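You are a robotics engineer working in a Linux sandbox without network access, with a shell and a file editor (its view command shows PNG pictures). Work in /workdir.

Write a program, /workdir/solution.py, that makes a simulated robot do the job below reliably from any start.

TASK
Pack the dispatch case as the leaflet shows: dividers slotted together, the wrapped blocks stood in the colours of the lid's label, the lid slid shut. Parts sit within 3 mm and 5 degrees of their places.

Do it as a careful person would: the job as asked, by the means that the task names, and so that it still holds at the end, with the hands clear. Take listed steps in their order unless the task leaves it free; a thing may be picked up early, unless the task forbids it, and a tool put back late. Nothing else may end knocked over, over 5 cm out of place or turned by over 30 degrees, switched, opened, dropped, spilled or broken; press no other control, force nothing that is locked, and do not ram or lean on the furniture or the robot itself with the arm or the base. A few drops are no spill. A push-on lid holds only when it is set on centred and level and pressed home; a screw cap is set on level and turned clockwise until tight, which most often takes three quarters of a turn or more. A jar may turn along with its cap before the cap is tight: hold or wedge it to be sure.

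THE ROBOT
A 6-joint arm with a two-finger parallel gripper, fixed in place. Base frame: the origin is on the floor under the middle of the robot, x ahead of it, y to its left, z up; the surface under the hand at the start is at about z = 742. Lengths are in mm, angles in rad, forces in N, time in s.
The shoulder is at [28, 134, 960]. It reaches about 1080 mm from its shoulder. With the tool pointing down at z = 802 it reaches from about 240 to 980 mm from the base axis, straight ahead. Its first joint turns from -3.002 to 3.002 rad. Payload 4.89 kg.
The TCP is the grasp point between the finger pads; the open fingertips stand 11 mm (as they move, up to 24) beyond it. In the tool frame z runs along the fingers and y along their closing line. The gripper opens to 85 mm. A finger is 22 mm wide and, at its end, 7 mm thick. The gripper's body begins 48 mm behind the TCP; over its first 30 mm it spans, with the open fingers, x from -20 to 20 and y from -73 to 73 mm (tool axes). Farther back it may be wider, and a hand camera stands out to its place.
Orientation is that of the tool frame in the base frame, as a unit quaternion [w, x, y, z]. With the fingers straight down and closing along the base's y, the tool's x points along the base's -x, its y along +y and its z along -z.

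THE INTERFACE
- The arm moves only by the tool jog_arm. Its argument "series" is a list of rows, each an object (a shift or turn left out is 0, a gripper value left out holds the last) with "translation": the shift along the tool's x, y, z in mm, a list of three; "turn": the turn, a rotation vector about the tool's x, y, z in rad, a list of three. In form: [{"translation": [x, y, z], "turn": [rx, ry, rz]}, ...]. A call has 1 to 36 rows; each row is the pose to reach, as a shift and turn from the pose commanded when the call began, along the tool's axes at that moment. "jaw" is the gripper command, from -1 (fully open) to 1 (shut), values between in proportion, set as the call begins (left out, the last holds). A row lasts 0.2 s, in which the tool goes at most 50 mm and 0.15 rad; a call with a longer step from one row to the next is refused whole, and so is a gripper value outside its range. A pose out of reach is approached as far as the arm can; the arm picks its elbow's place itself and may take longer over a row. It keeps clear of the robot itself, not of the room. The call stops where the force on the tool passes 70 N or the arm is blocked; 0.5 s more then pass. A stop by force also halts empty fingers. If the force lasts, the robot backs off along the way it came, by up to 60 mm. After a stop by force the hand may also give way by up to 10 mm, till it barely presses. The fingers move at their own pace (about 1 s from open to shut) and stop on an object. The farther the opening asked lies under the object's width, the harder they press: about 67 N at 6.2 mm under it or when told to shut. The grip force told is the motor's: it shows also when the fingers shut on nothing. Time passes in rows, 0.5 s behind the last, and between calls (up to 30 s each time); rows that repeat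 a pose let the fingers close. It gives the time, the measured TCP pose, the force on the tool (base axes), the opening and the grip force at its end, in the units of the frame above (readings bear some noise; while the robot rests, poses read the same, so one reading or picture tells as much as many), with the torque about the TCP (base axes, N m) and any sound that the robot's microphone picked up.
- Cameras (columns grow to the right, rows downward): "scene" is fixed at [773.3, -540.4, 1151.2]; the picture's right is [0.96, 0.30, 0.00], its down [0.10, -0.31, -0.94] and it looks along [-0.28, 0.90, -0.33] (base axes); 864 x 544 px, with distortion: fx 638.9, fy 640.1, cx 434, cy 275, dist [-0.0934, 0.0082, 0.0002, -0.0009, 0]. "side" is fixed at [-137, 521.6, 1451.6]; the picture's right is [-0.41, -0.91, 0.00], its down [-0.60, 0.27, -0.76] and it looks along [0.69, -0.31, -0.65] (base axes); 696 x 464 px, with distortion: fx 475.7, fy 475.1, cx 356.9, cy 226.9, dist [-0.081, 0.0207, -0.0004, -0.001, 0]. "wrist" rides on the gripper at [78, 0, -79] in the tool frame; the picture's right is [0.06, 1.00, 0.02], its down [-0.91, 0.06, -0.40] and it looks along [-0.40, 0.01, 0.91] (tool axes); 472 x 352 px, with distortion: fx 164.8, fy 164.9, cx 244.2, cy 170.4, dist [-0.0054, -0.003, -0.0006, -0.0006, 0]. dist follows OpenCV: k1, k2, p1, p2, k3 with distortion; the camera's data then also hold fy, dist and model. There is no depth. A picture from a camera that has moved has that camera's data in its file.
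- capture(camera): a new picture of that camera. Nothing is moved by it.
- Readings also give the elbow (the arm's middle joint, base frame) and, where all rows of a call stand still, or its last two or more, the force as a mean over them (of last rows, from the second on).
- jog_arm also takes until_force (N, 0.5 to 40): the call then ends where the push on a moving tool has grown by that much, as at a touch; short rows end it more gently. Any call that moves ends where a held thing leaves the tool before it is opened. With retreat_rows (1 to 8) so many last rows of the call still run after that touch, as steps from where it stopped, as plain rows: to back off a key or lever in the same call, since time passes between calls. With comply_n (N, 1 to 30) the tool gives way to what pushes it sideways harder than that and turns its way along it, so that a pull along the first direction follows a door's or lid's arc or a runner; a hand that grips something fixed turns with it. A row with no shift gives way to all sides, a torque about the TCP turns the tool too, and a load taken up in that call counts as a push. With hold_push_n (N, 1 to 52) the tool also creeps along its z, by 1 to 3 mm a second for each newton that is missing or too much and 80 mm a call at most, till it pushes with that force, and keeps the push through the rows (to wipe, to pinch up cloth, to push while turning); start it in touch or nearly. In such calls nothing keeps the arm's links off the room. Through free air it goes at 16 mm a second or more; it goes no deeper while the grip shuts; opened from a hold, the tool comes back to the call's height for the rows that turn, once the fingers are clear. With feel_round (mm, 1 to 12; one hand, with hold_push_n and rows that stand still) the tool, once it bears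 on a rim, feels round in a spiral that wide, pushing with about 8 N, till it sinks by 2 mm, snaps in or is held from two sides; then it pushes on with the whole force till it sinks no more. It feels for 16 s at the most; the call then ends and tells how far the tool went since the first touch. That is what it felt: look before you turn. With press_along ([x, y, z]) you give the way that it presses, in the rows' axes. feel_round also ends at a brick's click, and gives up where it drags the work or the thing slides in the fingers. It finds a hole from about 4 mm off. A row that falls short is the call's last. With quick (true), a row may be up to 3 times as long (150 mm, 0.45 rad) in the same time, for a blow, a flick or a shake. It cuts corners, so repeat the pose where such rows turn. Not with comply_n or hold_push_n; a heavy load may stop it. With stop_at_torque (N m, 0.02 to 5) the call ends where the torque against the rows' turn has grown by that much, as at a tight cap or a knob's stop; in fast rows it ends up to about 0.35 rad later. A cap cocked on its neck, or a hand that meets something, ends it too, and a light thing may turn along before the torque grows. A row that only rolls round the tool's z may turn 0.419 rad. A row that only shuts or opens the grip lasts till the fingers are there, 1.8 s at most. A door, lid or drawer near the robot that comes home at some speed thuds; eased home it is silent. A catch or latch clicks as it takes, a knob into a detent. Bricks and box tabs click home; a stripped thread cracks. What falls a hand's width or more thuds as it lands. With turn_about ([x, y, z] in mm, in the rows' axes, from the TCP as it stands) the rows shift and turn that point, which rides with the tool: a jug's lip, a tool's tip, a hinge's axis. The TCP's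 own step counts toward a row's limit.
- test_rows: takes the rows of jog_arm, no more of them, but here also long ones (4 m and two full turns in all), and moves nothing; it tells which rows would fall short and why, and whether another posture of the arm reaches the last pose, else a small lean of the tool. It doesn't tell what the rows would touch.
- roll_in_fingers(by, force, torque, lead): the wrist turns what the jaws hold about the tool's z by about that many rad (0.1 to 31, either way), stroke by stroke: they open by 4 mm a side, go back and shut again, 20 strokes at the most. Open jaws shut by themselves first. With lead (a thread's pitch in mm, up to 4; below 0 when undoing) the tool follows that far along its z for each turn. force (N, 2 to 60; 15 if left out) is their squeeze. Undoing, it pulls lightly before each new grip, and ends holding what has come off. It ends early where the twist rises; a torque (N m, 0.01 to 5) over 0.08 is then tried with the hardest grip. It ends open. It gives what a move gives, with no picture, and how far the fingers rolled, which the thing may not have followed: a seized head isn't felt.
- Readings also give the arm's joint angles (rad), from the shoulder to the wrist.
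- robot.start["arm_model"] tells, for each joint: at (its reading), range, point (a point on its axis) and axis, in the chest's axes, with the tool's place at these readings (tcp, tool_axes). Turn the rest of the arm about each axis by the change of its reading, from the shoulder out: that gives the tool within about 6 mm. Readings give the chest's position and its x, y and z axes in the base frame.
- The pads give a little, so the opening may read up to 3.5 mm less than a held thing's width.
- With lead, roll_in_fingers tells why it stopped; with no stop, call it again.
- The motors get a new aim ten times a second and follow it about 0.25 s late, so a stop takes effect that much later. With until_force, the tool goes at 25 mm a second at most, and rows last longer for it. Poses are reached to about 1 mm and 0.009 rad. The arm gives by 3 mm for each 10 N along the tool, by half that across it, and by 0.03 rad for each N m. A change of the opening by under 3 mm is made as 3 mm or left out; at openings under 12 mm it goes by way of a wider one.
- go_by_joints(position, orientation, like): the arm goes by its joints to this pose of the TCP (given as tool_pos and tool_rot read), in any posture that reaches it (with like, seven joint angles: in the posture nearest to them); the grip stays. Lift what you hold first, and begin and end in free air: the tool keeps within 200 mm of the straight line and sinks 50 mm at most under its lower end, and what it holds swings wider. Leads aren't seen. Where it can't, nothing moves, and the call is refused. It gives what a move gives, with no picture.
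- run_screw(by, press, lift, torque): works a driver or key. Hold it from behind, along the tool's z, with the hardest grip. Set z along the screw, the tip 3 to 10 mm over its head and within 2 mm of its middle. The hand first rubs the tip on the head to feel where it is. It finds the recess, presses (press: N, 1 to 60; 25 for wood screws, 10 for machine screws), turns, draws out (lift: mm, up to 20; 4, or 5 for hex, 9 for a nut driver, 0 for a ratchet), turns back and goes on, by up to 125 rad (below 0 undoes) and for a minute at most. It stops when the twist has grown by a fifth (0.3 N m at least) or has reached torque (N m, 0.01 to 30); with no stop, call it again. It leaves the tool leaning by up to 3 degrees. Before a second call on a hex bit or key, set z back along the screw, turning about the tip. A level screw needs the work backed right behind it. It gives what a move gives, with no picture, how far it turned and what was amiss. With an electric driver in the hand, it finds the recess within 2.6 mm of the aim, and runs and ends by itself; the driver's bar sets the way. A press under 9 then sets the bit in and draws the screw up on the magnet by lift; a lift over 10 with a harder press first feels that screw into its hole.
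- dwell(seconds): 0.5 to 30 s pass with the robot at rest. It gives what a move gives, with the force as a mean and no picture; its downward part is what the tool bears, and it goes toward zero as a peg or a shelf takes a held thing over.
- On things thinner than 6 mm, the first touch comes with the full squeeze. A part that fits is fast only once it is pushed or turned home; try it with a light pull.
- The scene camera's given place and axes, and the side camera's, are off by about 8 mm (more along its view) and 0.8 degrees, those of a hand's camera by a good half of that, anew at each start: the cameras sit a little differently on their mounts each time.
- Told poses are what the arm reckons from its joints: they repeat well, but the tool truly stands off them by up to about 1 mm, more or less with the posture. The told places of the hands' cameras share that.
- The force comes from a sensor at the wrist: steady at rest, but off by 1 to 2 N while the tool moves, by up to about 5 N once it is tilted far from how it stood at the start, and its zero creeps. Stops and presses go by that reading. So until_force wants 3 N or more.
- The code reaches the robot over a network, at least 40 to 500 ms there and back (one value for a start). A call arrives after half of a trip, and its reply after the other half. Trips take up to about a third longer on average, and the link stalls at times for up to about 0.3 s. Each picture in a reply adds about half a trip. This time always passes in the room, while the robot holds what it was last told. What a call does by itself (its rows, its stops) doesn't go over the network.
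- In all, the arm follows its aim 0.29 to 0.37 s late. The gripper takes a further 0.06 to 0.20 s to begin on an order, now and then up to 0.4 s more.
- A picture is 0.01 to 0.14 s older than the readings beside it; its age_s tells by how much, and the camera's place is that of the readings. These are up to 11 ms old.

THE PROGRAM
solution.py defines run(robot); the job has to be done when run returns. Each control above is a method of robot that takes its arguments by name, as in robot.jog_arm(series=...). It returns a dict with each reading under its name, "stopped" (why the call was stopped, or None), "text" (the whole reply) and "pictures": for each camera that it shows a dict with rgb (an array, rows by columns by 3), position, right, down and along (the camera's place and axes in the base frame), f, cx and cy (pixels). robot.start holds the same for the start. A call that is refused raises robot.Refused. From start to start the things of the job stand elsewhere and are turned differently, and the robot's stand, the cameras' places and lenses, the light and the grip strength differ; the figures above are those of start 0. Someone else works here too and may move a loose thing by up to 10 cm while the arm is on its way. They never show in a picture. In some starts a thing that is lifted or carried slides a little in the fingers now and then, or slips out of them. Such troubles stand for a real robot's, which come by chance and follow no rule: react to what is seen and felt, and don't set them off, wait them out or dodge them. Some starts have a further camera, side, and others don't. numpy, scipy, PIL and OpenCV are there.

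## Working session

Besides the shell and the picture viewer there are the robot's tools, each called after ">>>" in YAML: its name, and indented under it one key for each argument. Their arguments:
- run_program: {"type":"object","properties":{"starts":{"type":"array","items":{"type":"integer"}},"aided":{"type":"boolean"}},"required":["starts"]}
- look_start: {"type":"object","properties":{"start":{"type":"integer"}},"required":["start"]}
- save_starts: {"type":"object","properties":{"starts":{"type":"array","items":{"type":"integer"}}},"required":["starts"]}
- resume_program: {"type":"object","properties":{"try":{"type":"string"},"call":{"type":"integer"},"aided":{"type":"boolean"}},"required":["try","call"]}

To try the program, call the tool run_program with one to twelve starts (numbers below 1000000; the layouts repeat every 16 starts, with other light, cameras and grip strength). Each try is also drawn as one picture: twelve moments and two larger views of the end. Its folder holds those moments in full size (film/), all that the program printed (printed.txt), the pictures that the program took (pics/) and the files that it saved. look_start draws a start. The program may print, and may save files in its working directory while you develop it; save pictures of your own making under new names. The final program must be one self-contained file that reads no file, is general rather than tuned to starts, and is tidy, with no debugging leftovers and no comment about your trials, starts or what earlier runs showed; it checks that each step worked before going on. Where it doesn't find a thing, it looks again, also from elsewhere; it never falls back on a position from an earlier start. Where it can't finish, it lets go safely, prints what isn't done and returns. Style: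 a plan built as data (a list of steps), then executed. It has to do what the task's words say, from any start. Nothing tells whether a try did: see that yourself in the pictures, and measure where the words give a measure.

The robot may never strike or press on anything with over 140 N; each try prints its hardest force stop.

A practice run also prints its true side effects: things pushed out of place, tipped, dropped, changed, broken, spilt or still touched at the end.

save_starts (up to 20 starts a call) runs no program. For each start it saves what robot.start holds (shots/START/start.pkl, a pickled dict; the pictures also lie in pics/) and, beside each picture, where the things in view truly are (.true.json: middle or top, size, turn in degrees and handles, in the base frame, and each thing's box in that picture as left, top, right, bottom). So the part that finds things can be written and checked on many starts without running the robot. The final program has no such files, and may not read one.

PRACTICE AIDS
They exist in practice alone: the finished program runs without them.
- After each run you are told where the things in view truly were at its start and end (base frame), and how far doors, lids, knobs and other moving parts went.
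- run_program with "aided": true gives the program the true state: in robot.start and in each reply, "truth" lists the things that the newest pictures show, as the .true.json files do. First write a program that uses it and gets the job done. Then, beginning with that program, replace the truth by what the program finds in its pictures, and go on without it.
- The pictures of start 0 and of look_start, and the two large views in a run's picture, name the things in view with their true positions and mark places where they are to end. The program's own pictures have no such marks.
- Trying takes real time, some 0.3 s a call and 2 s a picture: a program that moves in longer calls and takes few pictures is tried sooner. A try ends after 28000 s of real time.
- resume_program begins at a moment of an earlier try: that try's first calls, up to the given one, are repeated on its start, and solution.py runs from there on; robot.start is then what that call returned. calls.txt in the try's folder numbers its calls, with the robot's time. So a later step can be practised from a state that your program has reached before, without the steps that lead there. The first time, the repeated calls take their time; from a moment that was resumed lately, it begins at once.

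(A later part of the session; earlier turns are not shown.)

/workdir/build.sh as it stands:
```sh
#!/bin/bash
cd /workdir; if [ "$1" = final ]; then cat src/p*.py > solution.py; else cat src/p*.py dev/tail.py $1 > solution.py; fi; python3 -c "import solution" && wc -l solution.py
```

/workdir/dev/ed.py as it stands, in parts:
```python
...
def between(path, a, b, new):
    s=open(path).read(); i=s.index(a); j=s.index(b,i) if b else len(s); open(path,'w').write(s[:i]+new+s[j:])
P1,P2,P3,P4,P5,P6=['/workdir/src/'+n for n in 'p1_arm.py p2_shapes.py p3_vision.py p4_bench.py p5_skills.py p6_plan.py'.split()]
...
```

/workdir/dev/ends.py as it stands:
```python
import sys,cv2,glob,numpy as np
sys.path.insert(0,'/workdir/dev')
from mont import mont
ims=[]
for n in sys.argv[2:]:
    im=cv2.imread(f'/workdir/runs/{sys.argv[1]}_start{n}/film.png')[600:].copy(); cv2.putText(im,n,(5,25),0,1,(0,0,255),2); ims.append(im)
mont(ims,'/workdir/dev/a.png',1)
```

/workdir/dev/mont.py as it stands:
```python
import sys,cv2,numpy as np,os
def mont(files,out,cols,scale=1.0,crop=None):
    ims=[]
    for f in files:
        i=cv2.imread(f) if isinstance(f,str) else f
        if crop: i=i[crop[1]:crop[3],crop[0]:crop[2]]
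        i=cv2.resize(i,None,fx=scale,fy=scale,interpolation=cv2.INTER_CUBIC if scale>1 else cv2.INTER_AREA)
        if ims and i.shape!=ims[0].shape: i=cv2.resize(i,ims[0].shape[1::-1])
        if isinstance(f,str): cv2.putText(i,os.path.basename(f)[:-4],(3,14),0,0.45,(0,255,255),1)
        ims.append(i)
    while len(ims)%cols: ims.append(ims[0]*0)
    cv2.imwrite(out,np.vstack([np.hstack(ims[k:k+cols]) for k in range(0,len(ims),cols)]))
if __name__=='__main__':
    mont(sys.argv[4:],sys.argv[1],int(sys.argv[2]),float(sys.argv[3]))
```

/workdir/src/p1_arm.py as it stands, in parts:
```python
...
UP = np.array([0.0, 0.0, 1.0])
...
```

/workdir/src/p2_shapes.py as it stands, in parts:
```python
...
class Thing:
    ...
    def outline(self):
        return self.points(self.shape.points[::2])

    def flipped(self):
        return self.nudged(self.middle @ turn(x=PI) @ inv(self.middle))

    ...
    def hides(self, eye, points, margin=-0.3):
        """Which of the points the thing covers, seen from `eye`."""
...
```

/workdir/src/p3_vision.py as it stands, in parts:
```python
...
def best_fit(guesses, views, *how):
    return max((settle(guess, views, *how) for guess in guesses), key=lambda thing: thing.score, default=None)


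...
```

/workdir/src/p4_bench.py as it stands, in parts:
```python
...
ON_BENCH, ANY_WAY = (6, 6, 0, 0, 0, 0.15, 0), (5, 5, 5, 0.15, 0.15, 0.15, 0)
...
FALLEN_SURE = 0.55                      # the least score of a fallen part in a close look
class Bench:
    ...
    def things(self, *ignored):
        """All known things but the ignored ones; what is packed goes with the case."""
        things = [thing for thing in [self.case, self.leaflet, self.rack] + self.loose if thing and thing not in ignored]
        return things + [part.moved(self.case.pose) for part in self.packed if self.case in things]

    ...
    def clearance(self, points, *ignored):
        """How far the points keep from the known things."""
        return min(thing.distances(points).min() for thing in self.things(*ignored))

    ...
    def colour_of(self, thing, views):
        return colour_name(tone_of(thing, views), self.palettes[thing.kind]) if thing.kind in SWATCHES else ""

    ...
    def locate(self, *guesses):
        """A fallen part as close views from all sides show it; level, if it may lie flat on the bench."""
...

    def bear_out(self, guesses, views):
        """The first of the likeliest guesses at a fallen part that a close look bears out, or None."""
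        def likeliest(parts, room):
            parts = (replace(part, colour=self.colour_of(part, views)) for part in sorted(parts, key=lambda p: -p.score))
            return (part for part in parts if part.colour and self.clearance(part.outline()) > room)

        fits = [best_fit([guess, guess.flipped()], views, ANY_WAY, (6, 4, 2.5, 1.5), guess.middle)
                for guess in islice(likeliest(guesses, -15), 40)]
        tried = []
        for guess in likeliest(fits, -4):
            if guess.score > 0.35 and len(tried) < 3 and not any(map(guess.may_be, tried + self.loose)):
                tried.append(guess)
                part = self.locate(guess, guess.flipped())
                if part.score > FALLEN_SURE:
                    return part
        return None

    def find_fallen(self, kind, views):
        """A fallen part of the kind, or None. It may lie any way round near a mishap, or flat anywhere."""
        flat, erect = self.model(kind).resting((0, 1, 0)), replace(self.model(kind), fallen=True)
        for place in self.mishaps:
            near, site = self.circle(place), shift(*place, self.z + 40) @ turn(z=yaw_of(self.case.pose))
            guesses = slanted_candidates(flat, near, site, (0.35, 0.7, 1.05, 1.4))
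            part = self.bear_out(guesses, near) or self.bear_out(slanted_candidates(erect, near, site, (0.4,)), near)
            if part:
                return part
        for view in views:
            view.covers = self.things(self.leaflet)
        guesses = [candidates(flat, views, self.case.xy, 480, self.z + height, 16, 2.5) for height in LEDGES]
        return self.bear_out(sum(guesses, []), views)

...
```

```bash
cd /workdir && cat dev/tail.py dev/first6.py dev/drop.py dev/t24.py dev/inj.sh dev/sum.sh dev/ed.py
```

```text
# ======== development logging
import sys as _sys, time as _time, pickle as _pickle, builtins as _b, traceback as _tb
np.set_printoptions(precision=2, suppress=True, linewidth=200)
_L=[]; _FITS=[]; _N=[0]; _TR={}; _VIEWS={}; _B=[None]; _OUT=[]; _STATES={}; _TRUTHS={}
def _log(*a): _L.append(f"[{_N[0]}] "+" ".join(str(x) for x in a))
def print(*a): _log("PRINT",*a); _OUT.append(f"[{_N[0]}]"+" ".join(str(x) for x in a)[:110])
class _Robot:
    def __init__(s,r): s.r=r; s.last=None; s.start=r.start; s.Refused=r.Refused; s.truth(r.start)
    def truth(s,o,jaw=False):
        for t in o.get('truth') or []:
            p=np.array(t['centre'],float); old=_TR.setdefault(t['name'],[])
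            if not any(np.linalg.norm(p-q)<2.5 and abs(y-t.get('yaw',0))<2.5 for q,y in old):
                old.append((p,t.get('yaw',0))); _log("TRUTH",t['name'],t['centre'],t.get('yaw'),t.get('foot_top_z'))
        b=_B[0]
        if o.get('truth'): _TRUTHS[_N[0]]=o['truth']
        if b is not None and b.held and o.get('truth') and 'tool_pos' in o and not jaw:
            w,x,y,z=o['tool_rot']; T=shift(*o['tool_pos']); T[:3,:3]=Rotation.from_quat([x,y,z,w]).as_matrix()
            c=b.held.points((0,0,b.held.shape.top/2))
            ts=[(apply(inv(T),t['centre'])-c,t) for t in o['truth'] if b.held.kind in t['name']]
            if ts:
                d,t=min(ts,key=lambda a:np.linalg.norm(a[0]))
                if s.last is None: s.last=(d,t['tilt']); s.mine=np.linalg.norm(d)<10; s.mine and _log('INHAND',d,t['tilt'])
                elif s.mine and (np.linalg.norm(d-s.last[0])>2.3 or abs(t['tilt']-s.last[1])>2): s.last=(d,t['tilt']); _log('SLID',b.held.kind,d.round(1),t['tilt'])
        elif 'tool_pos' in o: s.last=None
    def __getattr__(s,n):
        def call(**k):
            o=getattr(s.r,n)(**k); _N[0]+=1; s.truth(o,'jaw' in k)
            if n=='dwell': _log('dwell',o['gripper_force'])
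            elif n!='capture':
                f=_sys._getframe(1)
                while f.f_code.co_name in ('follow','move','move_by','jaws','_follow'): f=f.f_back
                snd=[x for x in o['text'].split('\n') if 'sound' in x.lower() or 'reach' in x.lower() or 'thud' in x.lower() or 'click' in x.lower()]
                _log(f.f_code.co_name,f.f_lineno,len(k.get('series',[])),{a:round(b,2) if isinstance(b,float) else b for a,b in k.items() if a!='series'} or '','t',o['time'],o['tool_pos'],'F',o.get('mean force',o['ft_force']),'T',o['torque'],'op',o['opening'],o['gripper_force'],o['stopped'] or '',snd or '')
            return o
        return call
_settle=settle
def best_fit(guesses,views,*how):
    g=list(guesses); r=max((_settle(x,views,*how) for x in g),key=lambda t:t.score,default=None)
    return r and _note(g[0],r,views)
def settle(thing,views,*a,**k): return _note(thing,_settle(thing,views,*a,**k),views)
def _note(thing,r,views):
    f=_sys._getframe(2)
    while f.f_code.co_name in ('<genexpr>','<listcomp>','best_fit','refit'): f=f.f_back
    if len(views)<=4 and f.f_code.co_name not in('find_lid','bear_out'):
        d=inv(thing.pose)@r.pose
        _log('  fit',f.f_code.co_name,r.kind,r.colour,r.pose[:3,3],round(np.degrees(yaw_of(r.pose)),1),'d',d[:3,3],(rotvec(d)*1000).round(0),'sc',round(r.score,2))
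        for v in views: _FITS.append((getattr(v,'n',0),r.kind,r.pose,r.scale,r.score,f.f_code.co_name,r.colour,r.fallen))
    return r
_look=Bench.look
def _lk(self,*a,**k):
    v=_look(self,*a,**k); v.n=_N[0]; _B[0]=self
    _VIEWS[v.n]=dict(opening=self.arm.opening,mount=self.mount.copy(),bracket=self.bracket,ground=self.ground,z=self.z,by=_sys._getframe(1).f_code.co_name,
        covers=[(c.kind,c.pose.copy(),c.scale,c.score,c.colour,c.fallen) for c in v.covers])
    return v
Bench.look=_lk
_stock=Bench.take_stock
def _ts(self,*a,**k):
    t=_time.process_time(); r=_stock(self,*a,**k)
    _log('STOCK',round(_time.process_time()-t,1),'z',round(self.z,1),'scale',round(self.scale,3),'mount',self.mount[:3,3],rotvec(self.mount)*1000)
    for t in filter(None,[self.case,self.leaflet,self.rack]+self.loose): _log('    ',t.kind,t.colour,t.pose[:3,3],round(np.degrees(yaw_of(t.pose)),1),round(t.pose[2,2],2),round(t.score,2))
    return r
Bench.take_stock=_ts
def _flat(x):
    if isinstance(x,Thing): return ('THING',dict(x.__dict__))
    if isinstance(x,list): return [_flat(y) for y in x]
    if isinstance(x,dict): return {k:_flat(v) for k,v in x.items()}
    return x
_plan=plan
def plan():
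    def wrap_(name,act):
        def f(*a):
            _log('=====',name); p=a[0]
            _STATES.setdefault(name,(_N[0],_pickle.dumps(_flat({k:v for k,v in p.bench.__dict__.items() if k not in('robot','arm','grid')}|{'shoulder':p.arm.shoulder,'aim':p.arm.aim,'gridmid':None if p.bench.grid is None else p.bench.grid[124,124]}))))
            return act(*a)
        return f
    return [(n,wrap_(n,a),*g) for n,a,*g in _plan()]
_run=run
def run(robot):
    try: _run(_Robot(robot))
    except Exception: _log(_tb.format_exc()); _OUT.append(_tb.format_exc()[-600:])
    finally:
        open('log.txt','w').write("\n".join(_L)+"\n"); _pickle.dump((_VIEWS,_FITS),open('views.pkl','wb')); _pickle.dump((_STATES,_TRUTHS),open('states.pkl','wb'))
        _b.print("\n".join(_OUT[-1:]),'cpu',round(_time.process_time()))

_plan3=plan
def plan(): return _plan3()[:6]
# fault injection: lets go of parts on the way
import os as _os
_RNG=np.random.default_rng(int.from_bytes(_os.urandom(4),'big'))
_DROPPED=set(); _STEP=[None]; _ARMED=[False]
_KINDS=globals().get('_KINDS',('long','short')); _ROWS=globals().get('_ROWS',(2,16))
_hold_over=Packer.hold_over
def _ho(self,place,above):
    key=tuple(place[:2,3].round())
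    if self.bench.held.kind in _KINDS and key not in _DROPPED:
        _DROPPED.add(key); _ARMED[0]=True
    return _hold_over(self,place,above)
Packer.hold_over=_ho
_fol=Arm.follow
def _follow(self,poses,**o):
    if _ARMED[0]:
        _ARMED[0]=False; k=min(int(_RNG.integers(*_ROWS)),len(poses)-2); op=self.opening
        print('INJECT',k,len(poses))
        if not _fol(self,poses[:k]): return False
        _fol(self,poses[k:k+2],jaw=jaw_command(op+10))
        _fol(self,[self.aim],jaw=jaw_command(op-0.5 if 22<op<27 else 0))
        return False
    return _fol(self,poses,**o)
Arm.follow=_follow
from state import *
def run(name,step,kind,lo,hi,true):
    R=Run(name); P=packer(name,step); b=P.bench; true=np.array(true,float)
    V=[R.view(n) for n in sorted(R.meta) if lo<=n<=hi and R.meta[n]['by']=='look_from']
    b.case=[c for c in V[-1].covers if c.kind=='case'][0]; b.loose=[p for p in b.loose if p.kind in('lid','block')]
    V=[v for v in V if v.shows(apply(inv(v.pose),true))[1]]
    V=sorted(V,key=lambda v:np.linalg.norm(v.pose[:3,3]-true))[:4]
    for v in V: v.covers=b.things(b.leaflet)
    print(name,[(v.n,(v.pose[:3,3]-true).round(0).tolist()) for v in V])
    site=shift(*true[:2]+(30,-40),b.z+40)@turn(z=yaw_of(b.case.pose))
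    def loc(g,*a): print('   try',(g.centre-true).round(0),g.pose[2,:3],round(g.score,2),tone_of(g,V)); ims.append(draw(V[0],[g],2,False)); return replace(g,score=0)
    b.locate=loc
    for m,sl in ((b.model(kind).resting((0,1,0)),(0.35,0.7,1.05,1.4)),(replace(b.model(kind),fallen=True),(0.4,))):
        t=time.process_time(); G=sorted(slanted_candidates(m,V,site,sl),key=lambda g:-g.score); t1=time.process_time()
        C=[g for g in G if b.colour_of(g,V)]
        print(' n',len(G),len(C),'ranks',[(k,round(g.score,2)) for k,g in enumerate(C) if np.linalg.norm(g.centre-true)<15][:5],'best',round(G[0].score,2))
        b.bear_out(G,V); print(' cpu',round(t1-t),round(time.process_time()-t1))
ims=[]
run('028_start3','long divider 2','long',117,163,(237,686,798))
run('028_start2','short divider 2','short',325,395,(278,763,801))
run('028_start9','long divider 1','long',48,94,(234,768,789))
run('027_start70','short divider 3','short',231,275,(341,654,799))
pickle.dump(ims,open('ims.pkl','wb'))
#!/bin/bash
for d in /workdir/runs/$1*; do echo "== $(basename $d)"; grep -E "PRINT" $d/log.txt | grep -v "wiggle\|arm was stopped" | sed -E 's/PRINT //; s/slot in (long|short) divider/\1/; s/the //g; s/Not done.*/ND/; s/no such part is to be seen/NOSUCH/; s/part is not where it was/NOTWHERE/; s/(long|short) proud/OK/' | tr '\n' ';' | cut -c1-${2:-1200}; echo; done
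#!/bin/bash
for d in /workdir/runs/$1*; do echo -n "$(basename $d): "; grep -E "PRINT|Error" $d/log.txt | grep -vE "proud -?0|wiggle" | sed 's/ PRINT//' | cut -c1-${2:-110} | tr '\n' ';'; echo " wiggles $(grep -c 'PRINT wiggle' $d/log.txt)"; done
def sub(path, old, new):
    s=open(path).read(); assert s.count(old)==1,(path,old,s.count(old)); open(path,'w').write(s.replace(old,new))
def between(path, a, b, new):
    s=open(path).read(); i=s.index(a); j=s.index(b,i) if b else len(s); open(path,'w').write(s[:i]+new+s[j:])
P1,P2,P3,P4,P5,P6=['/workdir/src/'+n for n in 'p1_arm.py p2_shapes.py p3_vision.py p4_bench.py p5_skills.py p6_plan.py'.split()]
TAIL='/workdir/dev/tail.py'
```

```bash
cd /workdir/dev && python3 - <<'E'
from ed import *
between(P4,"    def bear_out(self","    def find_fallen(",'''    def could_lie(self, part, slack):
        """Whether a part is above the bench, clear of all known things, and mostly open to view from above."""
        points = part.outline()
        hidden = np.any([thing.hides(part.centre + 300 * UP, points) for thing in self.things()], axis=0)
        return min(self.clearance(points), points[:, 2].min() - self.z) > -slack and hidden.mean() < 0.3

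    def bear_out(self, guesses, views):
        """The first of the likeliest guesses at a fallen part that a close look bears out, or None."""
        def likeliest(parts, slack):
            parts = (replace(part, colour=self.colour_of(part, views)) for part in sorted(parts, key=lambda p: -p.score))
            return (part for part in parts if part.colour and self.could_lie(part, slack))

        fits = [best_fit([guess, guess.flipped()], views, ANY_WAY, (6, 4, 2.5, 1.5), guess.middle)
                for guess in islice(likeliest(guesses, 15), 40)]
        tried = []
        for guess in likeliest(fits, 5):
            if guess.score > 0.35 and len(tried) < 3 and not any(map(guess.may_be, tried + self.loose)):
                tried.append(guess)
                part = self.locate(guess, guess.flipped())
                if part.score > FALLEN_SURE and self.could_lie(part, 5):
                    return part
        return None

''')
E
cd .. && ./build.sh && cd dev && time python3 t24.py
```

```text
1908 solution.py
028_start3 [(155, [-13.0, -44.0, 172.0]), (146, [17.0, -56.0, 172.0]), (121, [19.0, 49.0, 213.0]), (161, [100.0, -94.0, 172.0])]
 n 1540 719 ranks [(10, 0.42), (63, 0.33), (125, 0.29), (148, 0.28), (154, 0.28)] best 0.53
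   try [-1. -1. -1.] [0.66 0.75 0.04] 0.86 [0.51 0.37]
   try [  83. -111.  -44.] [0.01 0.97 0.23] 0.45 [0.22 0.13]
 cpu 96 5
 n 324 71 ranks [] best 0.59
   try [90. 83. 28.] [-0.38  0.04  0.93] 0.5 [0.19 0.48]
 cpu 19 2
028_start2 [(354, [-61.0, -65.0, 171.0]), (360, [45.0, -93.0, 172.0]), (369, [-3.0, -114.0, 172.0]), (329, [-44.0, -33.0, 212.0])]
 n 1540 688 ranks [(63, 0.3), (219, 0.25), (305, 0.24), (628, 0.19)] best 0.53
   try [-0. -0. -0.] [-0.39  0.92 -0.1 ] 0.65 [-0.24  0.71]
 cpu 61 4
 n 324 166 ranks [] best 0.74
   try [ 28. -66.  11.] [-0.04 -0.09 -0.99] 0.49 [-0.14  0.44]
   try [14. 49. 15.] [ 0.02 -0.1   0.99] 0.37 [-0.26  0.74]
 cpu 10 4
028_start9 [(87, [-56.0, -130.0, 184.0]), (56, [71.0, -56.0, 224.0]), (54, [-93.0, -59.0, 224.0]), (93, [63.0, -162.0, 184.0])]
 n 1540 224 ranks [] best 0.36
   try [ 2.  3. 27.] [ 0.15 -0.2   0.97] 0.65 [0.24 0.41]
   try [ 0. 48. 84.] [ 0.85 -0.48  0.21] 0.55 [0.04 0.4 ]
   try [-23.  72.  58.] [0.35 0.75 0.55] 0.51 [0.39 0.11]
 cpu 93 4
 n 324 13 ranks [] best 0.67
   try [-50.  28.  84.] [ 0.11 -0.57 -0.82] 0.38 [0.23 0.59]
 cpu 19 1
027_start70 [(258, [-20.0, 27.0, 180.0]), (256, [-56.0, -83.0, 180.0]), (252, [-140.0, 63.0, 180.0]), (238, [12.0, -108.0, 220.0])]
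 n 1540 1050 ranks [] best 0.4
   try [-53. -92.  -7.] [-0.1   0.11 -0.99] 0.49 [-0.12  0.5 ]
   try [-71.  -1. -12.] [ 0.01 -0.99  0.12] 0.44 [-0.46  0.62]
   try [-29. -68.  29.] [0.98 0.18 0.05] 0.42 [0.05 0.5 ]
 cpu 56 4
 n 324 241 ranks [(27, 0.39), (30, 0.38), (60, 0.37), (77, 0.36), (122, 0.33)] best 0.57
   try [-59. -93.  -7.] [-0.31  0.12 -0.94] 0.48 [-0.11  0.52]
 cpu 10 4
real	6m34.347s
user	6m33.728s
sys	0m0.092s
```

```bash
cd /workdir && ./build.sh "dev/first6.py dev/drop.py"
```

```text
1934 solution.py
```

>>> run_program:
  starts: [0,1,2,3,5,7,9,10]
  aided: true

```text
start 0: the program ran to its end; ended at 3264 s after 1353 calls; force stops 0; side effects: none; picture: runs/029_start0/film.png
truly, at the start (base frame, mm): dispatch case middle [572.0, 422.0, 782.0], turned -37.0 degrees; long divider middle [365.0, 520.0, 762.0], turned -42.0 degrees; long divider middle [388.0, 545.0, 762.0], turned -42.0 degrees; short divider middle [309.0, 446.0, 758.0], turned -49.0 degrees; short divider middle [342.0, 495.0, 762.0], turned -42.0 degrees; short divider middle [410.0, 570.0, 762.0], turned -42.0 degrees; copper wrapped block middle [674.0, 86.0, 770.0], turned -166.0 degrees; silver wrapped block middle [723.0, 54.0, 770.0], turned -166.0 degrees; dark wrapped block middle [822.0, 149.0, 770.0], turned -7.0 degrees; silver wrapped block middle [691.0, 265.0, 770.0], turned 47.0 degrees; dark wrapped block middle [748.0, 178.0, 770.0], turned 139.0 degrees; copper wrapped block middle [537.0, 308.0, 770.0], turned 16.0 degrees; copper wrapped block middle [580.0, 81.0, 770.0], turned 61.0 degrees; dark wrapped block middle [671.0, 359.0, 770.0], turned -68.0 degrees; silver wrapped block middle [652.0, 26.0, 770.0], turned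 34.0 degrees; dark wrapped block middle [735.0, 313.0, 770.0], turned 126.0 degrees
truly, at the end (base frame, mm): dispatch case middle [572.0, 422.0, 782.0], turned -37.0 degrees; long divider middle [582.0, 436.0, 766.0], turned -37.0 degrees; long divider middle [578.0, 340.0, 810.0], turned -127.0 degrees; short divider middle [309.0, 446.0, 758.0], turned -49.0 degrees; short divider middle [342.0, 495.0, 762.0], turned -42.0 degrees; short divider middle [410.0, 569.0, 762.0], turned -42.0 degrees; copper wrapped block middle [674.0, 86.0, 770.0], turned -166.0 degrees; silver wrapped block middle [723.0, 54.0, 770.0], turned -166.0 degrees; dark wrapped block middle [822.0, 149.0, 770.0], turned -7.0 degrees; silver wrapped block middle [691.0, 265.0, 770.0], turned 47.0 degrees; dark wrapped block middle [748.0, 178.0, 770.0], turned 139.0 degrees; copper wrapped block middle [537.0, 308.0, 770.0], turned 16.0 degrees; copper wrapped block middle [580.0, 81.0, 770.0], turned 61.0 degrees; dark wrapped block middle [671.0, 359.0, 770.0], turned -68.0 degrees; silver wrapped block middle [652.0, 26.0, 770.0], turned 34.0 degrees; dark wrapped block middle [735.0, 313.0, 770.0], turned 126.0 degrees
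[1353]Not done: slot in long divider 2; slot in short divider 1; slot in short divider 2; slot in short divider 3 cpu 523

start 1: the program ran to its end; ended at 5463 s after 1985 calls; force stops 0; side effects: case long was dropped, not set down; picture: runs/029_start1/film.png
truly, at the start (base frame, mm): dispatch case middle [163.0, 667.0, 788.0], turned -173.0 degrees; long divider middle [-17.0, 620.0, 769.0], turned 4.0 degrees; long divider middle [-19.0, 654.0, 769.0], turned 4.0 degrees; short divider middle [-11.0, 520.0, 769.0], turned 4.0 degrees; short divider middle [-13.0, 554.0, 769.0], turned 4.0 degrees; short divider middle [-15.0, 587.0, 769.0], turned 4.0 degrees; copper wrapped block middle [336.0, 582.0, 777.0], turned 85.0 degrees; silver wrapped block middle [357.0, 644.0, 777.0], turned 128.0 degrees; dark wrapped block middle [473.0, 654.0, 777.0], turned -111.0 degrees; silver wrapped block middle [372.0, 542.0, 777.0], turned 120.0 degrees; dark wrapped block middle [426.0, 467.0, 777.0], turned 127.0 degrees; copper wrapped block middle [313.0, 656.0, 777.0], turned -95.0 degrees; copper wrapped block middle [473.0, 442.0, 777.0], turned -63.0 degrees; dark wrapped block middle [401.0, 733.0, 777.0], turned -9.0 degrees; silver wrapped block middle [551.0, 692.0, 777.0], turned -89.0 degrees; dark wrapped block middle [565.0, 516.0, 777.0], turned 105.0 degrees
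truly, at the end (base frame, mm): dispatch case middle [163.0, 667.0, 788.0], turned -173.0 degrees; long divider middle [161.0, 684.0, 773.0], turned 7.0 degrees; long divider middle [165.0, 651.0, 773.0], turned 7.0 degrees; short divider middle [1.0, 574.0, 765.0], turned 6.0 degrees; short divider middle [227.0, 610.0, 800.0], turned 98.0 degrees; short divider middle [196.0, 671.0, 773.0], turned 97.0 degrees; copper wrapped block middle [336.0, 582.0, 777.0], turned 85.0 degrees; silver wrapped block middle [357.0, 644.0, 777.0], turned 128.0 degrees; dark wrapped block middle [473.0, 654.0, 777.0], turned -111.0 degrees; silver wrapped block middle [372.0, 542.0, 777.0], turned 120.0 degrees; dark wrapped block middle [426.0, 467.0, 777.0], turned 127.0 degrees; copper wrapped block middle [313.0, 656.0, 777.0], turned -95.0 degrees; copper wrapped block middle [473.0, 442.0, 777.0], turned -63.0 degrees; dark wrapped block middle [401.0, 733.0, 777.0], turned -9.0 degrees; silver wrapped block middle [551.0, 692.0, 777.0], turned -89.0 degrees; dark wrapped block middle [565.0, 516.0, 777.0], turned 105.0 degrees
[1985]Not done: slot in short divider 2; slot in short divider 3 cpu 1964

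start 2: the program ran to its end; ended at 3732 s after 1410 calls; force stops 0; side effects: case long was dropped, not set down; picture: runs/029_start2/film.png
truly, at the start (base frame, mm): dispatch case middle [303.0, 761.0, 777.0], turned -12.0 degrees; long divider middle [16.0, 650.0, 757.0], turned -3.0 degrees; long divider middle [24.0, 788.0, 757.0], turned -3.0 degrees; short divider middle [22.0, 753.0, 757.0], turned -3.0 degrees; short divider middle [18.0, 684.0, 757.0], turned -3.0 degrees; short divider middle [20.0, 719.0, 757.0], turned -3.0 degrees; copper wrapped block middle [476.0, 528.0, 766.0], turned 137.0 degrees; silver wrapped block middle [540.0, 850.0, 766.0], turned 120.0 degrees; dark wrapped block middle [513.0, 641.0, 766.0], turned 127.0 degrees; silver wrapped block middle [381.0, 597.0, 766.0], turned -112.0 degrees; dark wrapped block middle [593.0, 613.0, 766.0], turned -23.0 degrees; copper wrapped block middle [413.0, 538.0, 766.0], turned 93.0 degrees; copper wrapped block middle [143.0, 733.0, 766.0], turned -158.0 degrees; dark wrapped block middle [405.0, 663.0, 766.0], turned 145.0 degrees; silver wrapped block middle [546.0, 745.0, 766.0], turned -114.0 degrees; dark wrapped block middle [372.0, 524.0, 766.0], turned -172.0 degrees
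truly, at the end (base frame, mm): dispatch case middle [303.0, 761.0, 777.0], turned -12.0 degrees; long divider middle [307.0, 778.0, 761.0], turned -12.0 degrees; long divider middle [343.0, 687.0, 807.0], turned -103.0 degrees; short divider middle [22.0, 753.0, 757.0], turned -3.0 degrees; short divider middle [18.0, 684.0, 757.0], turned -3.0 degrees; short divider middle [20.0, 719.0, 757.0], turned -3.0 degrees; copper wrapped block middle [476.0, 528.0, 766.0], turned 137.0 degrees; silver wrapped block middle [540.0, 850.0, 766.0], turned 120.0 degrees; dark wrapped block middle [513.0, 641.0, 766.0], turned 127.0 degrees; silver wrapped block middle [381.0, 597.0, 766.0], turned -112.0 degrees; dark wrapped block middle [593.0, 613.0, 766.0], turned -23.0 degrees; copper wrapped block middle [413.0, 538.0, 766.0], turned 93.0 degrees; copper wrapped block middle [143.0, 733.0, 766.0], turned -158.0 degrees; dark wrapped block middle [405.0, 663.0, 766.0], turned 145.0 degrees; silver wrapped block middle [546.0, 745.0, 766.0], turned -114.0 degrees; dark wrapped block middle [372.0, 524.0, 766.0], turned -172.0 degrees
[1410]Not done: slot in long divider 2; slot in short divider 1; slot in short divider 2; slot in short divider 3 cpu 661

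start 3: the program ran to its end; ended at 4009 s after 1581 calls; force stops 0; side effects: case long was dropped, not set down; picture: runs/029_start3/film.png
truly, at the start (base frame, mm): dispatch case middle [339.0, 756.0, 788.0], turned 22.0 degrees; long divider middle [135.0, 749.0, 767.0], turned -4.0 degrees; long divider middle [128.0, 642.0, 767.0], turned -4.0 degrees; short divider middle [137.0, 785.0, 767.0], turned -4.0 degrees; short divider middle [123.0, 679.0, 767.0], turned -4.0 degrees; short divider middle [133.0, 713.0, 767.0], turned -4.0 degrees; copper wrapped block middle [722.0, 542.0, 776.0], turned 81.0 degrees; silver wrapped block middle [481.0, 841.0, 776.0], turned -128.0 degrees; dark wrapped block middle [461.0, 544.0, 776.0], turned 86.0 degrees; silver wrapped block middle [521.0, 611.0, 776.0], turned 176.0 degrees; dark wrapped block middle [645.0, 631.0, 776.0], turned -26.0 degrees; copper wrapped block middle [597.0, 663.0, 776.0], turned 153.0 degrees; copper wrapped block middle [603.0, 517.0, 776.0], turned -172.0 degrees; dark wrapped block middle [741.0, 744.0, 776.0], turned 139.0 degrees; silver wrapped block middle [594.0, 593.0, 776.0], turned 53.0 degrees; dark wrapped block middle [579.0, 754.0, 776.0], turned -160.0 degrees
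truly, at the end (base frame, mm): dispatch case middle [337.0, 762.0, 788.0], turned 24.0 degrees; long divider middle [330.0, 778.0, 771.0], turned 24.0 degrees; long divider middle [344.0, 745.0, 771.0], turned -156.0 degrees; short divider middle [304.0, 747.0, 771.0], turned 114.0 degrees; short divider middle [61.0, 621.0, 750.0], turned -47.0 degrees; short divider middle [413.0, 721.0, 801.0], turned 114.0 degrees; copper wrapped block middle [722.0, 542.0, 776.0], turned 81.0 degrees; silver wrapped block middle [481.0, 841.0, 776.0], turned -128.0 degrees; dark wrapped block middle [461.0, 544.0, 776.0], turned 86.0 degrees; silver wrapped block middle [521.0, 611.0, 776.0], turned 176.0 degrees; dark wrapped block middle [645.0, 631.0, 776.0], turned -26.0 degrees; copper wrapped block middle [597.0, 663.0, 776.0], turned 153.0 degrees; copper wrapped block middle [603.0, 517.0, 776.0], turned -172.0 degrees; dark wrapped block middle [741.0, 744.0, 776.0], turned 139.0 degrees; silver wrapped block middle [594.0, 593.0, 776.0], turned 53.0 degrees; dark wrapped block middle [579.0, 754.0, 776.0], turned -160.0 degrees
[1581]Not done: slot in short divider 2; slot in short divider 3 cpu 901

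start 5: the program ran to its end; ended at 2889 s after 811 calls; force stops 0; side effects: none; picture: runs/029_start5/film.png
truly, at the start (base frame, mm): dispatch case middle [316.0, 716.0, 783.0], turned 18.0 degrees; long divider middle [134.0, 733.0, 763.0], turned -3.0 degrees; long divider middle [136.0, 767.0, 763.0], turned -3.0 degrees; short divider middle [116.0, 611.0, 759.0], turned -2.0 degrees; short divider middle [131.0, 666.0, 763.0], turned -3.0 degrees; short divider middle [133.0, 699.0, 763.0], turned -3.0 degrees; copper wrapped block middle [638.0, 787.0, 771.0], turned -96.0 degrees; silver wrapped block middle [738.0, 660.0, 771.0], turned 72.0 degrees; dark wrapped block middle [723.0, 499.0, 771.0], turned -80.0 degrees; silver wrapped block middle [494.0, 670.0, 771.0], turned 143.0 degrees; dark wrapped block middle [588.0, 578.0, 771.0], turned -171.0 degrees; copper wrapped block middle [429.0, 762.0, 771.0], turned -94.0 degrees; copper wrapped block middle [577.0, 658.0, 771.0], turned -126.0 degrees; dark wrapped block middle [709.0, 730.0, 771.0], turned -10.0 degrees; silver wrapped block middle [688.0, 628.0, 771.0], turned 178.0 degrees; dark wrapped block middle [561.0, 742.0, 771.0], turned -61.0 degrees
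truly, at the end (base frame, mm): dispatch case middle [316.0, 716.0, 783.0], turned 18.0 degrees; long divider middle [180.0, 724.0, 800.0], turned -9.0 degrees; long divider middle [311.0, 733.0, 767.0], turned 18.0 degrees; short divider middle [116.0, 611.0, 759.0], turned -2.0 degrees; short divider middle [131.0, 666.0, 763.0], turned -3.0 degrees; short divider middle [133.0, 699.0, 763.0], turned -3.0 degrees; copper wrapped block middle [638.0, 787.0, 771.0], turned -96.0 degrees; silver wrapped block middle [738.0, 660.0, 771.0], turned 72.0 degrees; dark wrapped block middle [723.0, 499.0, 771.0], turned -80.0 degrees; silver wrapped block middle [494.0, 670.0, 771.0], turned 143.0 degrees; dark wrapped block middle [588.0, 578.0, 771.0], turned -171.0 degrees; copper wrapped block middle [429.0, 762.0, 771.0], turned -94.0 degrees; copper wrapped block middle [577.0, 658.0, 771.0], turned -126.0 degrees; dark wrapped block middle [709.0, 730.0, 771.0], turned -10.0 degrees; silver wrapped block middle [688.0, 628.0, 771.0], turned 178.0 degrees; dark wrapped block middle [561.0, 742.0, 771.0], turned -61.0 degrees
[811]Not done: slot in long divider 2; slot in short divider 1; slot in short divider 2; slot in short divider 3 cpu 2144

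start 7: the program ran to its end; ended at 1635 s after 514 calls; force stops 0; side effects: case short was dropped, not set down; picture: runs/029_start7/film.png
truly, at the start (base frame, mm): dispatch case middle [605.0, 406.0, 772.0], turned -66.0 degrees; long divider middle [395.0, 568.0, 753.0], turned -41.0 degrees; long divider middle [418.0, 594.0, 753.0], turned -41.0 degrees; short divider middle [328.0, 491.0, 753.0], turned -41.0 degrees; short divider middle [351.0, 517.0, 753.0], turned -41.0 degrees; short divider middle [373.0, 542.0, 753.0], turned -41.0 degrees; copper wrapped block middle [652.0, 150.0, 761.0], turned -62.0 degrees; silver wrapped block middle [571.0, 170.0, 761.0], turned -66.0 degrees; dark wrapped block middle [787.0, 198.0, 761.0], turned -45.0 degrees; silver wrapped block middle [614.0, 195.0, 761.0], turned -33.0 degrees; dark wrapped block middle [670.0, 263.0, 761.0], turned 139.0 degrees; copper wrapped block middle [700.0, 19.0, 761.0], turned 120.0 degrees; copper wrapped block middle [703.0, 191.0, 761.0], turned -35.0 degrees; dark wrapped block middle [762.0, 154.0, 761.0], turned -66.0 degrees; silver wrapped block middle [397.0, 391.0, 761.0], turned 106.0 degrees; dark wrapped block middle [923.0, 262.0, 761.0], turned 8.0 degrees
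truly, at the end (base frame, mm): dispatch case middle [605.0, 407.0, 772.0], turned -66.0 degrees; long divider middle [620.0, 414.0, 756.0], turned 114.0 degrees; long divider middle [590.0, 400.0, 756.0], turned 114.0 degrees; short divider middle [591.0, 438.0, 756.0], turned 24.0 degrees; short divider middle [452.0, 464.0, 736.0], turned -20.0 degrees; short divider middle [428.0, 436.0, 740.0], turned -164.0 degrees; copper wrapped block middle [652.0, 150.0, 761.0], turned -62.0 degrees; silver wrapped block middle [571.0, 170.0, 761.0], turned -66.0 degrees; dark wrapped block middle [787.0, 198.0, 761.0], turned -45.0 degrees; silver wrapped block middle [614.0, 195.0, 761.0], turned -33.0 degrees; dark wrapped block middle [670.0, 263.0, 761.0], turned 139.0 degrees; copper wrapped block middle [700.0, 19.0, 761.0], turned 120.0 degrees; copper wrapped block middle [703.0, 191.0, 761.0], turned -35.0 degrees; dark wrapped block middle [762.0, 154.0, 761.0], turned -66.0 degrees; silver wrapped block middle [397.0, 391.0, 761.0], turned 106.0 degrees; dark wrapped block middle [923.0, 262.0, 761.0], turned 8.0 degrees
[514]Not done: slot in short divider 2; slot in short divider 3 cpu 691

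start 9: the program ran to its end; ended at 1075 s after 366 calls; force stops 0; side effects: none; picture: runs/029_start9/film.png
truly, at the start (base frame, mm): dispatch case middle [227.0, 751.0, 782.0], turned -21.0 degrees; long divider middle [12.0, 728.0, 761.0], turned -5.0 degrees; long divider middle [15.0, 764.0, 761.0], turned -5.0 degrees; short divider middle [8.0, 620.0, 761.0], turned -5.0 degrees; short divider middle [6.0, 657.0, 761.0], turned -5.0 degrees; short divider middle [9.0, 692.0, 761.0], turned -5.0 degrees; copper wrapped block middle [609.0, 633.0, 770.0], turned 33.0 degrees; silver wrapped block middle [520.0, 629.0, 770.0], turned 168.0 degrees; dark wrapped block middle [471.0, 557.0, 770.0], turned -122.0 degrees; silver wrapped block middle [544.0, 533.0, 770.0], turned 118.0 degrees; dark wrapped block middle [303.0, 612.0, 770.0], turned 24.0 degrees; copper wrapped block middle [469.0, 723.0, 770.0], turned 115.0 degrees; copper wrapped block middle [416.0, 695.0, 770.0], turned 50.0 degrees; dark wrapped block middle [444.0, 484.0, 770.0], turned -157.0 degrees; silver wrapped block middle [400.0, 836.0, 770.0], turned -118.0 degrees; dark wrapped block middle [387.0, 609.0, 770.0], turned -67.0 degrees
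truly, at the end (base frame, mm): dispatch case middle [232.0, 746.0, 782.0], turned -22.0 degrees; long divider middle [232.0, 745.0, 762.0], turned 11.0 degrees; long divider middle [77.0, 836.0, 757.0], turned 135.0 degrees; short divider middle [8.0, 620.0, 761.0], turned -5.0 degrees; short divider middle [6.0, 657.0, 761.0], turned -5.0 degrees; short divider middle [9.0, 692.0, 761.0], turned -5.0 degrees; copper wrapped block middle [609.0, 633.0, 770.0], turned 33.0 degrees; silver wrapped block middle [520.0, 629.0, 770.0], turned 168.0 degrees; dark wrapped block middle [471.0, 557.0, 770.0], turned -122.0 degrees; silver wrapped block middle [544.0, 533.0, 770.0], turned 118.0 degrees; dark wrapped block middle [303.0, 612.0, 770.0], turned 24.0 degrees; copper wrapped block middle [469.0, 723.0, 770.0], turned 115.0 degrees; copper wrapped block middle [416.0, 695.0, 770.0], turned 50.0 degrees; dark wrapped block middle [444.0, 484.0, 770.0], turned -157.0 degrees; silver wrapped block middle [400.0, 836.0, 770.0], turned -118.0 degrees; dark wrapped block middle [387.0, 609.0, 770.0], turned -67.0 degrees
[366]Not done: slot in long divider 1; slot in long divider 2; slot in short divider 1; slot in short divider 2; sl cpu 366

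start 10: the program ran to its end; ended at 3759 s after 1329 calls; force stops 0; side effects: case long was dropped, not set down; picture: runs/029_start10/film.png
truly, at the start (base frame, mm): dispatch case middle [291.0, 717.0, 779.0], turned -3.0 degrees; long divider middle [100.0, 759.0, 759.0], turned -4.0 degrees; long divider middle [95.0, 690.0, 759.0], turned 176.0 degrees; short divider middle [93.0, 656.0, 759.0], turned -4.0 degrees; short divider middle [97.0, 724.0, 759.0], turned 176.0 degrees; short divider middle [102.0, 793.0, 759.0], turned -4.0 degrees; copper wrapped block middle [639.0, 512.0, 767.0], turned 178.0 degrees; silver wrapped block middle [672.0, 801.0, 767.0], turned 114.0 degrees; dark wrapped block middle [556.0, 554.0, 767.0], turned 106.0 degrees; silver wrapped block middle [635.0, 673.0, 767.0], turned 25.0 degrees; dark wrapped block middle [543.0, 793.0, 767.0], turned 69.0 degrees; copper wrapped block middle [500.0, 598.0, 767.0], turned -10.0 degrees; copper wrapped block middle [612.0, 765.0, 767.0], turned -138.0 degrees; dark wrapped block middle [689.0, 621.0, 767.0], turned 174.0 degrees; silver wrapped block middle [672.0, 691.0, 767.0], turned -62.0 degrees; dark wrapped block middle [483.0, 711.0, 767.0], turned -164.0 degrees
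truly, at the end (base frame, mm): dispatch case middle [292.0, 718.0, 779.0], turned -3.0 degrees; long divider middle [345.0, 652.0, 808.0], turned -93.0 degrees; long divider middle [293.0, 736.0, 763.0], turned 178.0 degrees; short divider middle [93.0, 656.0, 759.0], turned -4.0 degrees; short divider middle [97.0, 724.0, 759.0], turned 176.0 degrees; short divider middle [102.0, 795.0, 759.0], turned -4.0 degrees; copper wrapped block middle [639.0, 512.0, 767.0], turned 178.0 degrees; silver wrapped block middle [672.0, 801.0, 767.0], turned 114.0 degrees; dark wrapped block middle [556.0, 554.0, 767.0], turned 106.0 degrees; silver wrapped block middle [635.0, 673.0, 767.0], turned 25.0 degrees; dark wrapped block middle [543.0, 793.0, 767.0], turned 69.0 degrees; copper wrapped block middle [500.0, 598.0, 767.0], turned -10.0 degrees; copper wrapped block middle [612.0, 765.0, 767.0], turned -138.0 degrees; dark wrapped block middle [689.0, 621.0, 767.0], turned 174.0 degrees; silver wrapped block middle [672.0, 691.0, 767.0], turned -62.0 degrees; dark wrapped block middle [483.0, 711.0, 767.0], turned -164.0 degrees
[1329]Not done: slot in long divider 2; slot in short divider 1; slot in short divider 2; slot in short divider 3 cpu 1039
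```

```bash
cd /workdir && dev/inj.sh 029 1500; python3 dev/ends.py 029 0 1 2 3 5 7 9 10
```

```text
== 029_start0
[45] INJECT 2 16;[92] OK -0.5;[100] INJECT 3 15;[314] long 2: hand can't get at part;[487] long 2: hand can't get at part;[660] long 2: hand can't get at part;[833] long 2: hand can't get at part;[1006] long 2: hand can't get at part;[1179] long 2: hand can't get at part;[1352] long 2: hand can't get at part;[1353] ND;

== 029_start1
[45] INJECT 13 15;[312] OK -0.0;[320] INJECT 11 15;[612] OK -0.4;[620] INJECT 11 22;[745] OK -0.6;[753] INJECT 7 22;[946] short 2: hand can't get at part;[1119] short 2: hand can't get at part;[1292] short 2: hand can't get at part;[1465] short 2: hand can't get at part;[1638] short 2: hand can't get at part;[1811] short 2: hand can't get at part;[1984] short 2: hand can't get at part;[1985] ND;

== 029_start10
[45] INJECT 13 15;[151] OK -0.4;[159] INJECT 3 15;[505] long 2: hand can't get at part;[617] long 2: part has slipped out of fingers;[809] long 2: hand can't get at part;[982] long 2: hand can't get at part;[1155] long 2: hand can't get at part;[1328] long 2: hand can't get at part;[1329] ND;

== 029_start2
[45] INJECT 15 18;[169] OK -0.2;[177] INJECT 13 17;[371] long 2: hand can't get at part;[544] long 2: hand can't get at part;[717] long 2: hand can't get at part;[890] long 2: hand can't get at part;[1063] long 2: hand can't get at part;[1236] long 2: hand can't get at part;[1409] long 2: hand can't get at part;[1410] ND;

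== 029_start3
[45] INJECT 3 15;[147] OK -0.5;[155] INJECT 12 15;[286] OK -0.4;[294] INJECT 6 23;[341] OK -0.7;[349] INJECT 11 23;[542] short 2: hand can't get at part;[715] short 2: hand can't get at part;[888] short 2: hand can't get at part;[1061] short 2: hand can't get at part;[1234] short 2: hand can't get at part;[1407] short 2: hand can't get at part;[1580] short 2: hand can't get at part;[1581] ND;

== 029_start5
[45] INJECT 7 14;[172] OK -0.3;[172] long 2: NOSUCH;[270] long 2: NOSUCH;[369] long 2: NOSUCH;[459] long 2: NOSUCH;[549] long 2: NOSUCH;[630] long 2: NOSUCH;[720] long 2: NOSUCH;[810] long 2: NOSUCH;[811] ND;

== 029_start7
[45] INJECT 8 29;[108] OK -0.3;[116] INJECT 6 29;[206] OK -0.3;[214] INJECT 9 18;[277] OK -0.3;[285] INJECT 11 18;[387] short 2: there is no room to move things aside;[408] short 2: there is no room to move things aside;[429] short 2: there is no room to move things aside;[450] short 2: there is no room to move things aside;[471] short 2: there is no room to move things aside;[492] short 2: there is no room to move things aside;[513] short 2: there is no room to move things aside;[514] ND;

== 029_start9
[45] INJECT 10 14;[110] long 1: divider doesn't go in;[145] long 1: part has slipped out of fingers;[191] long 1: divider doesn't go in;[258] long 1: divider doesn't go in;[311] long 1: divider doesn't go in;[362] long 1: divider doesn't go in;[366] ND;
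```

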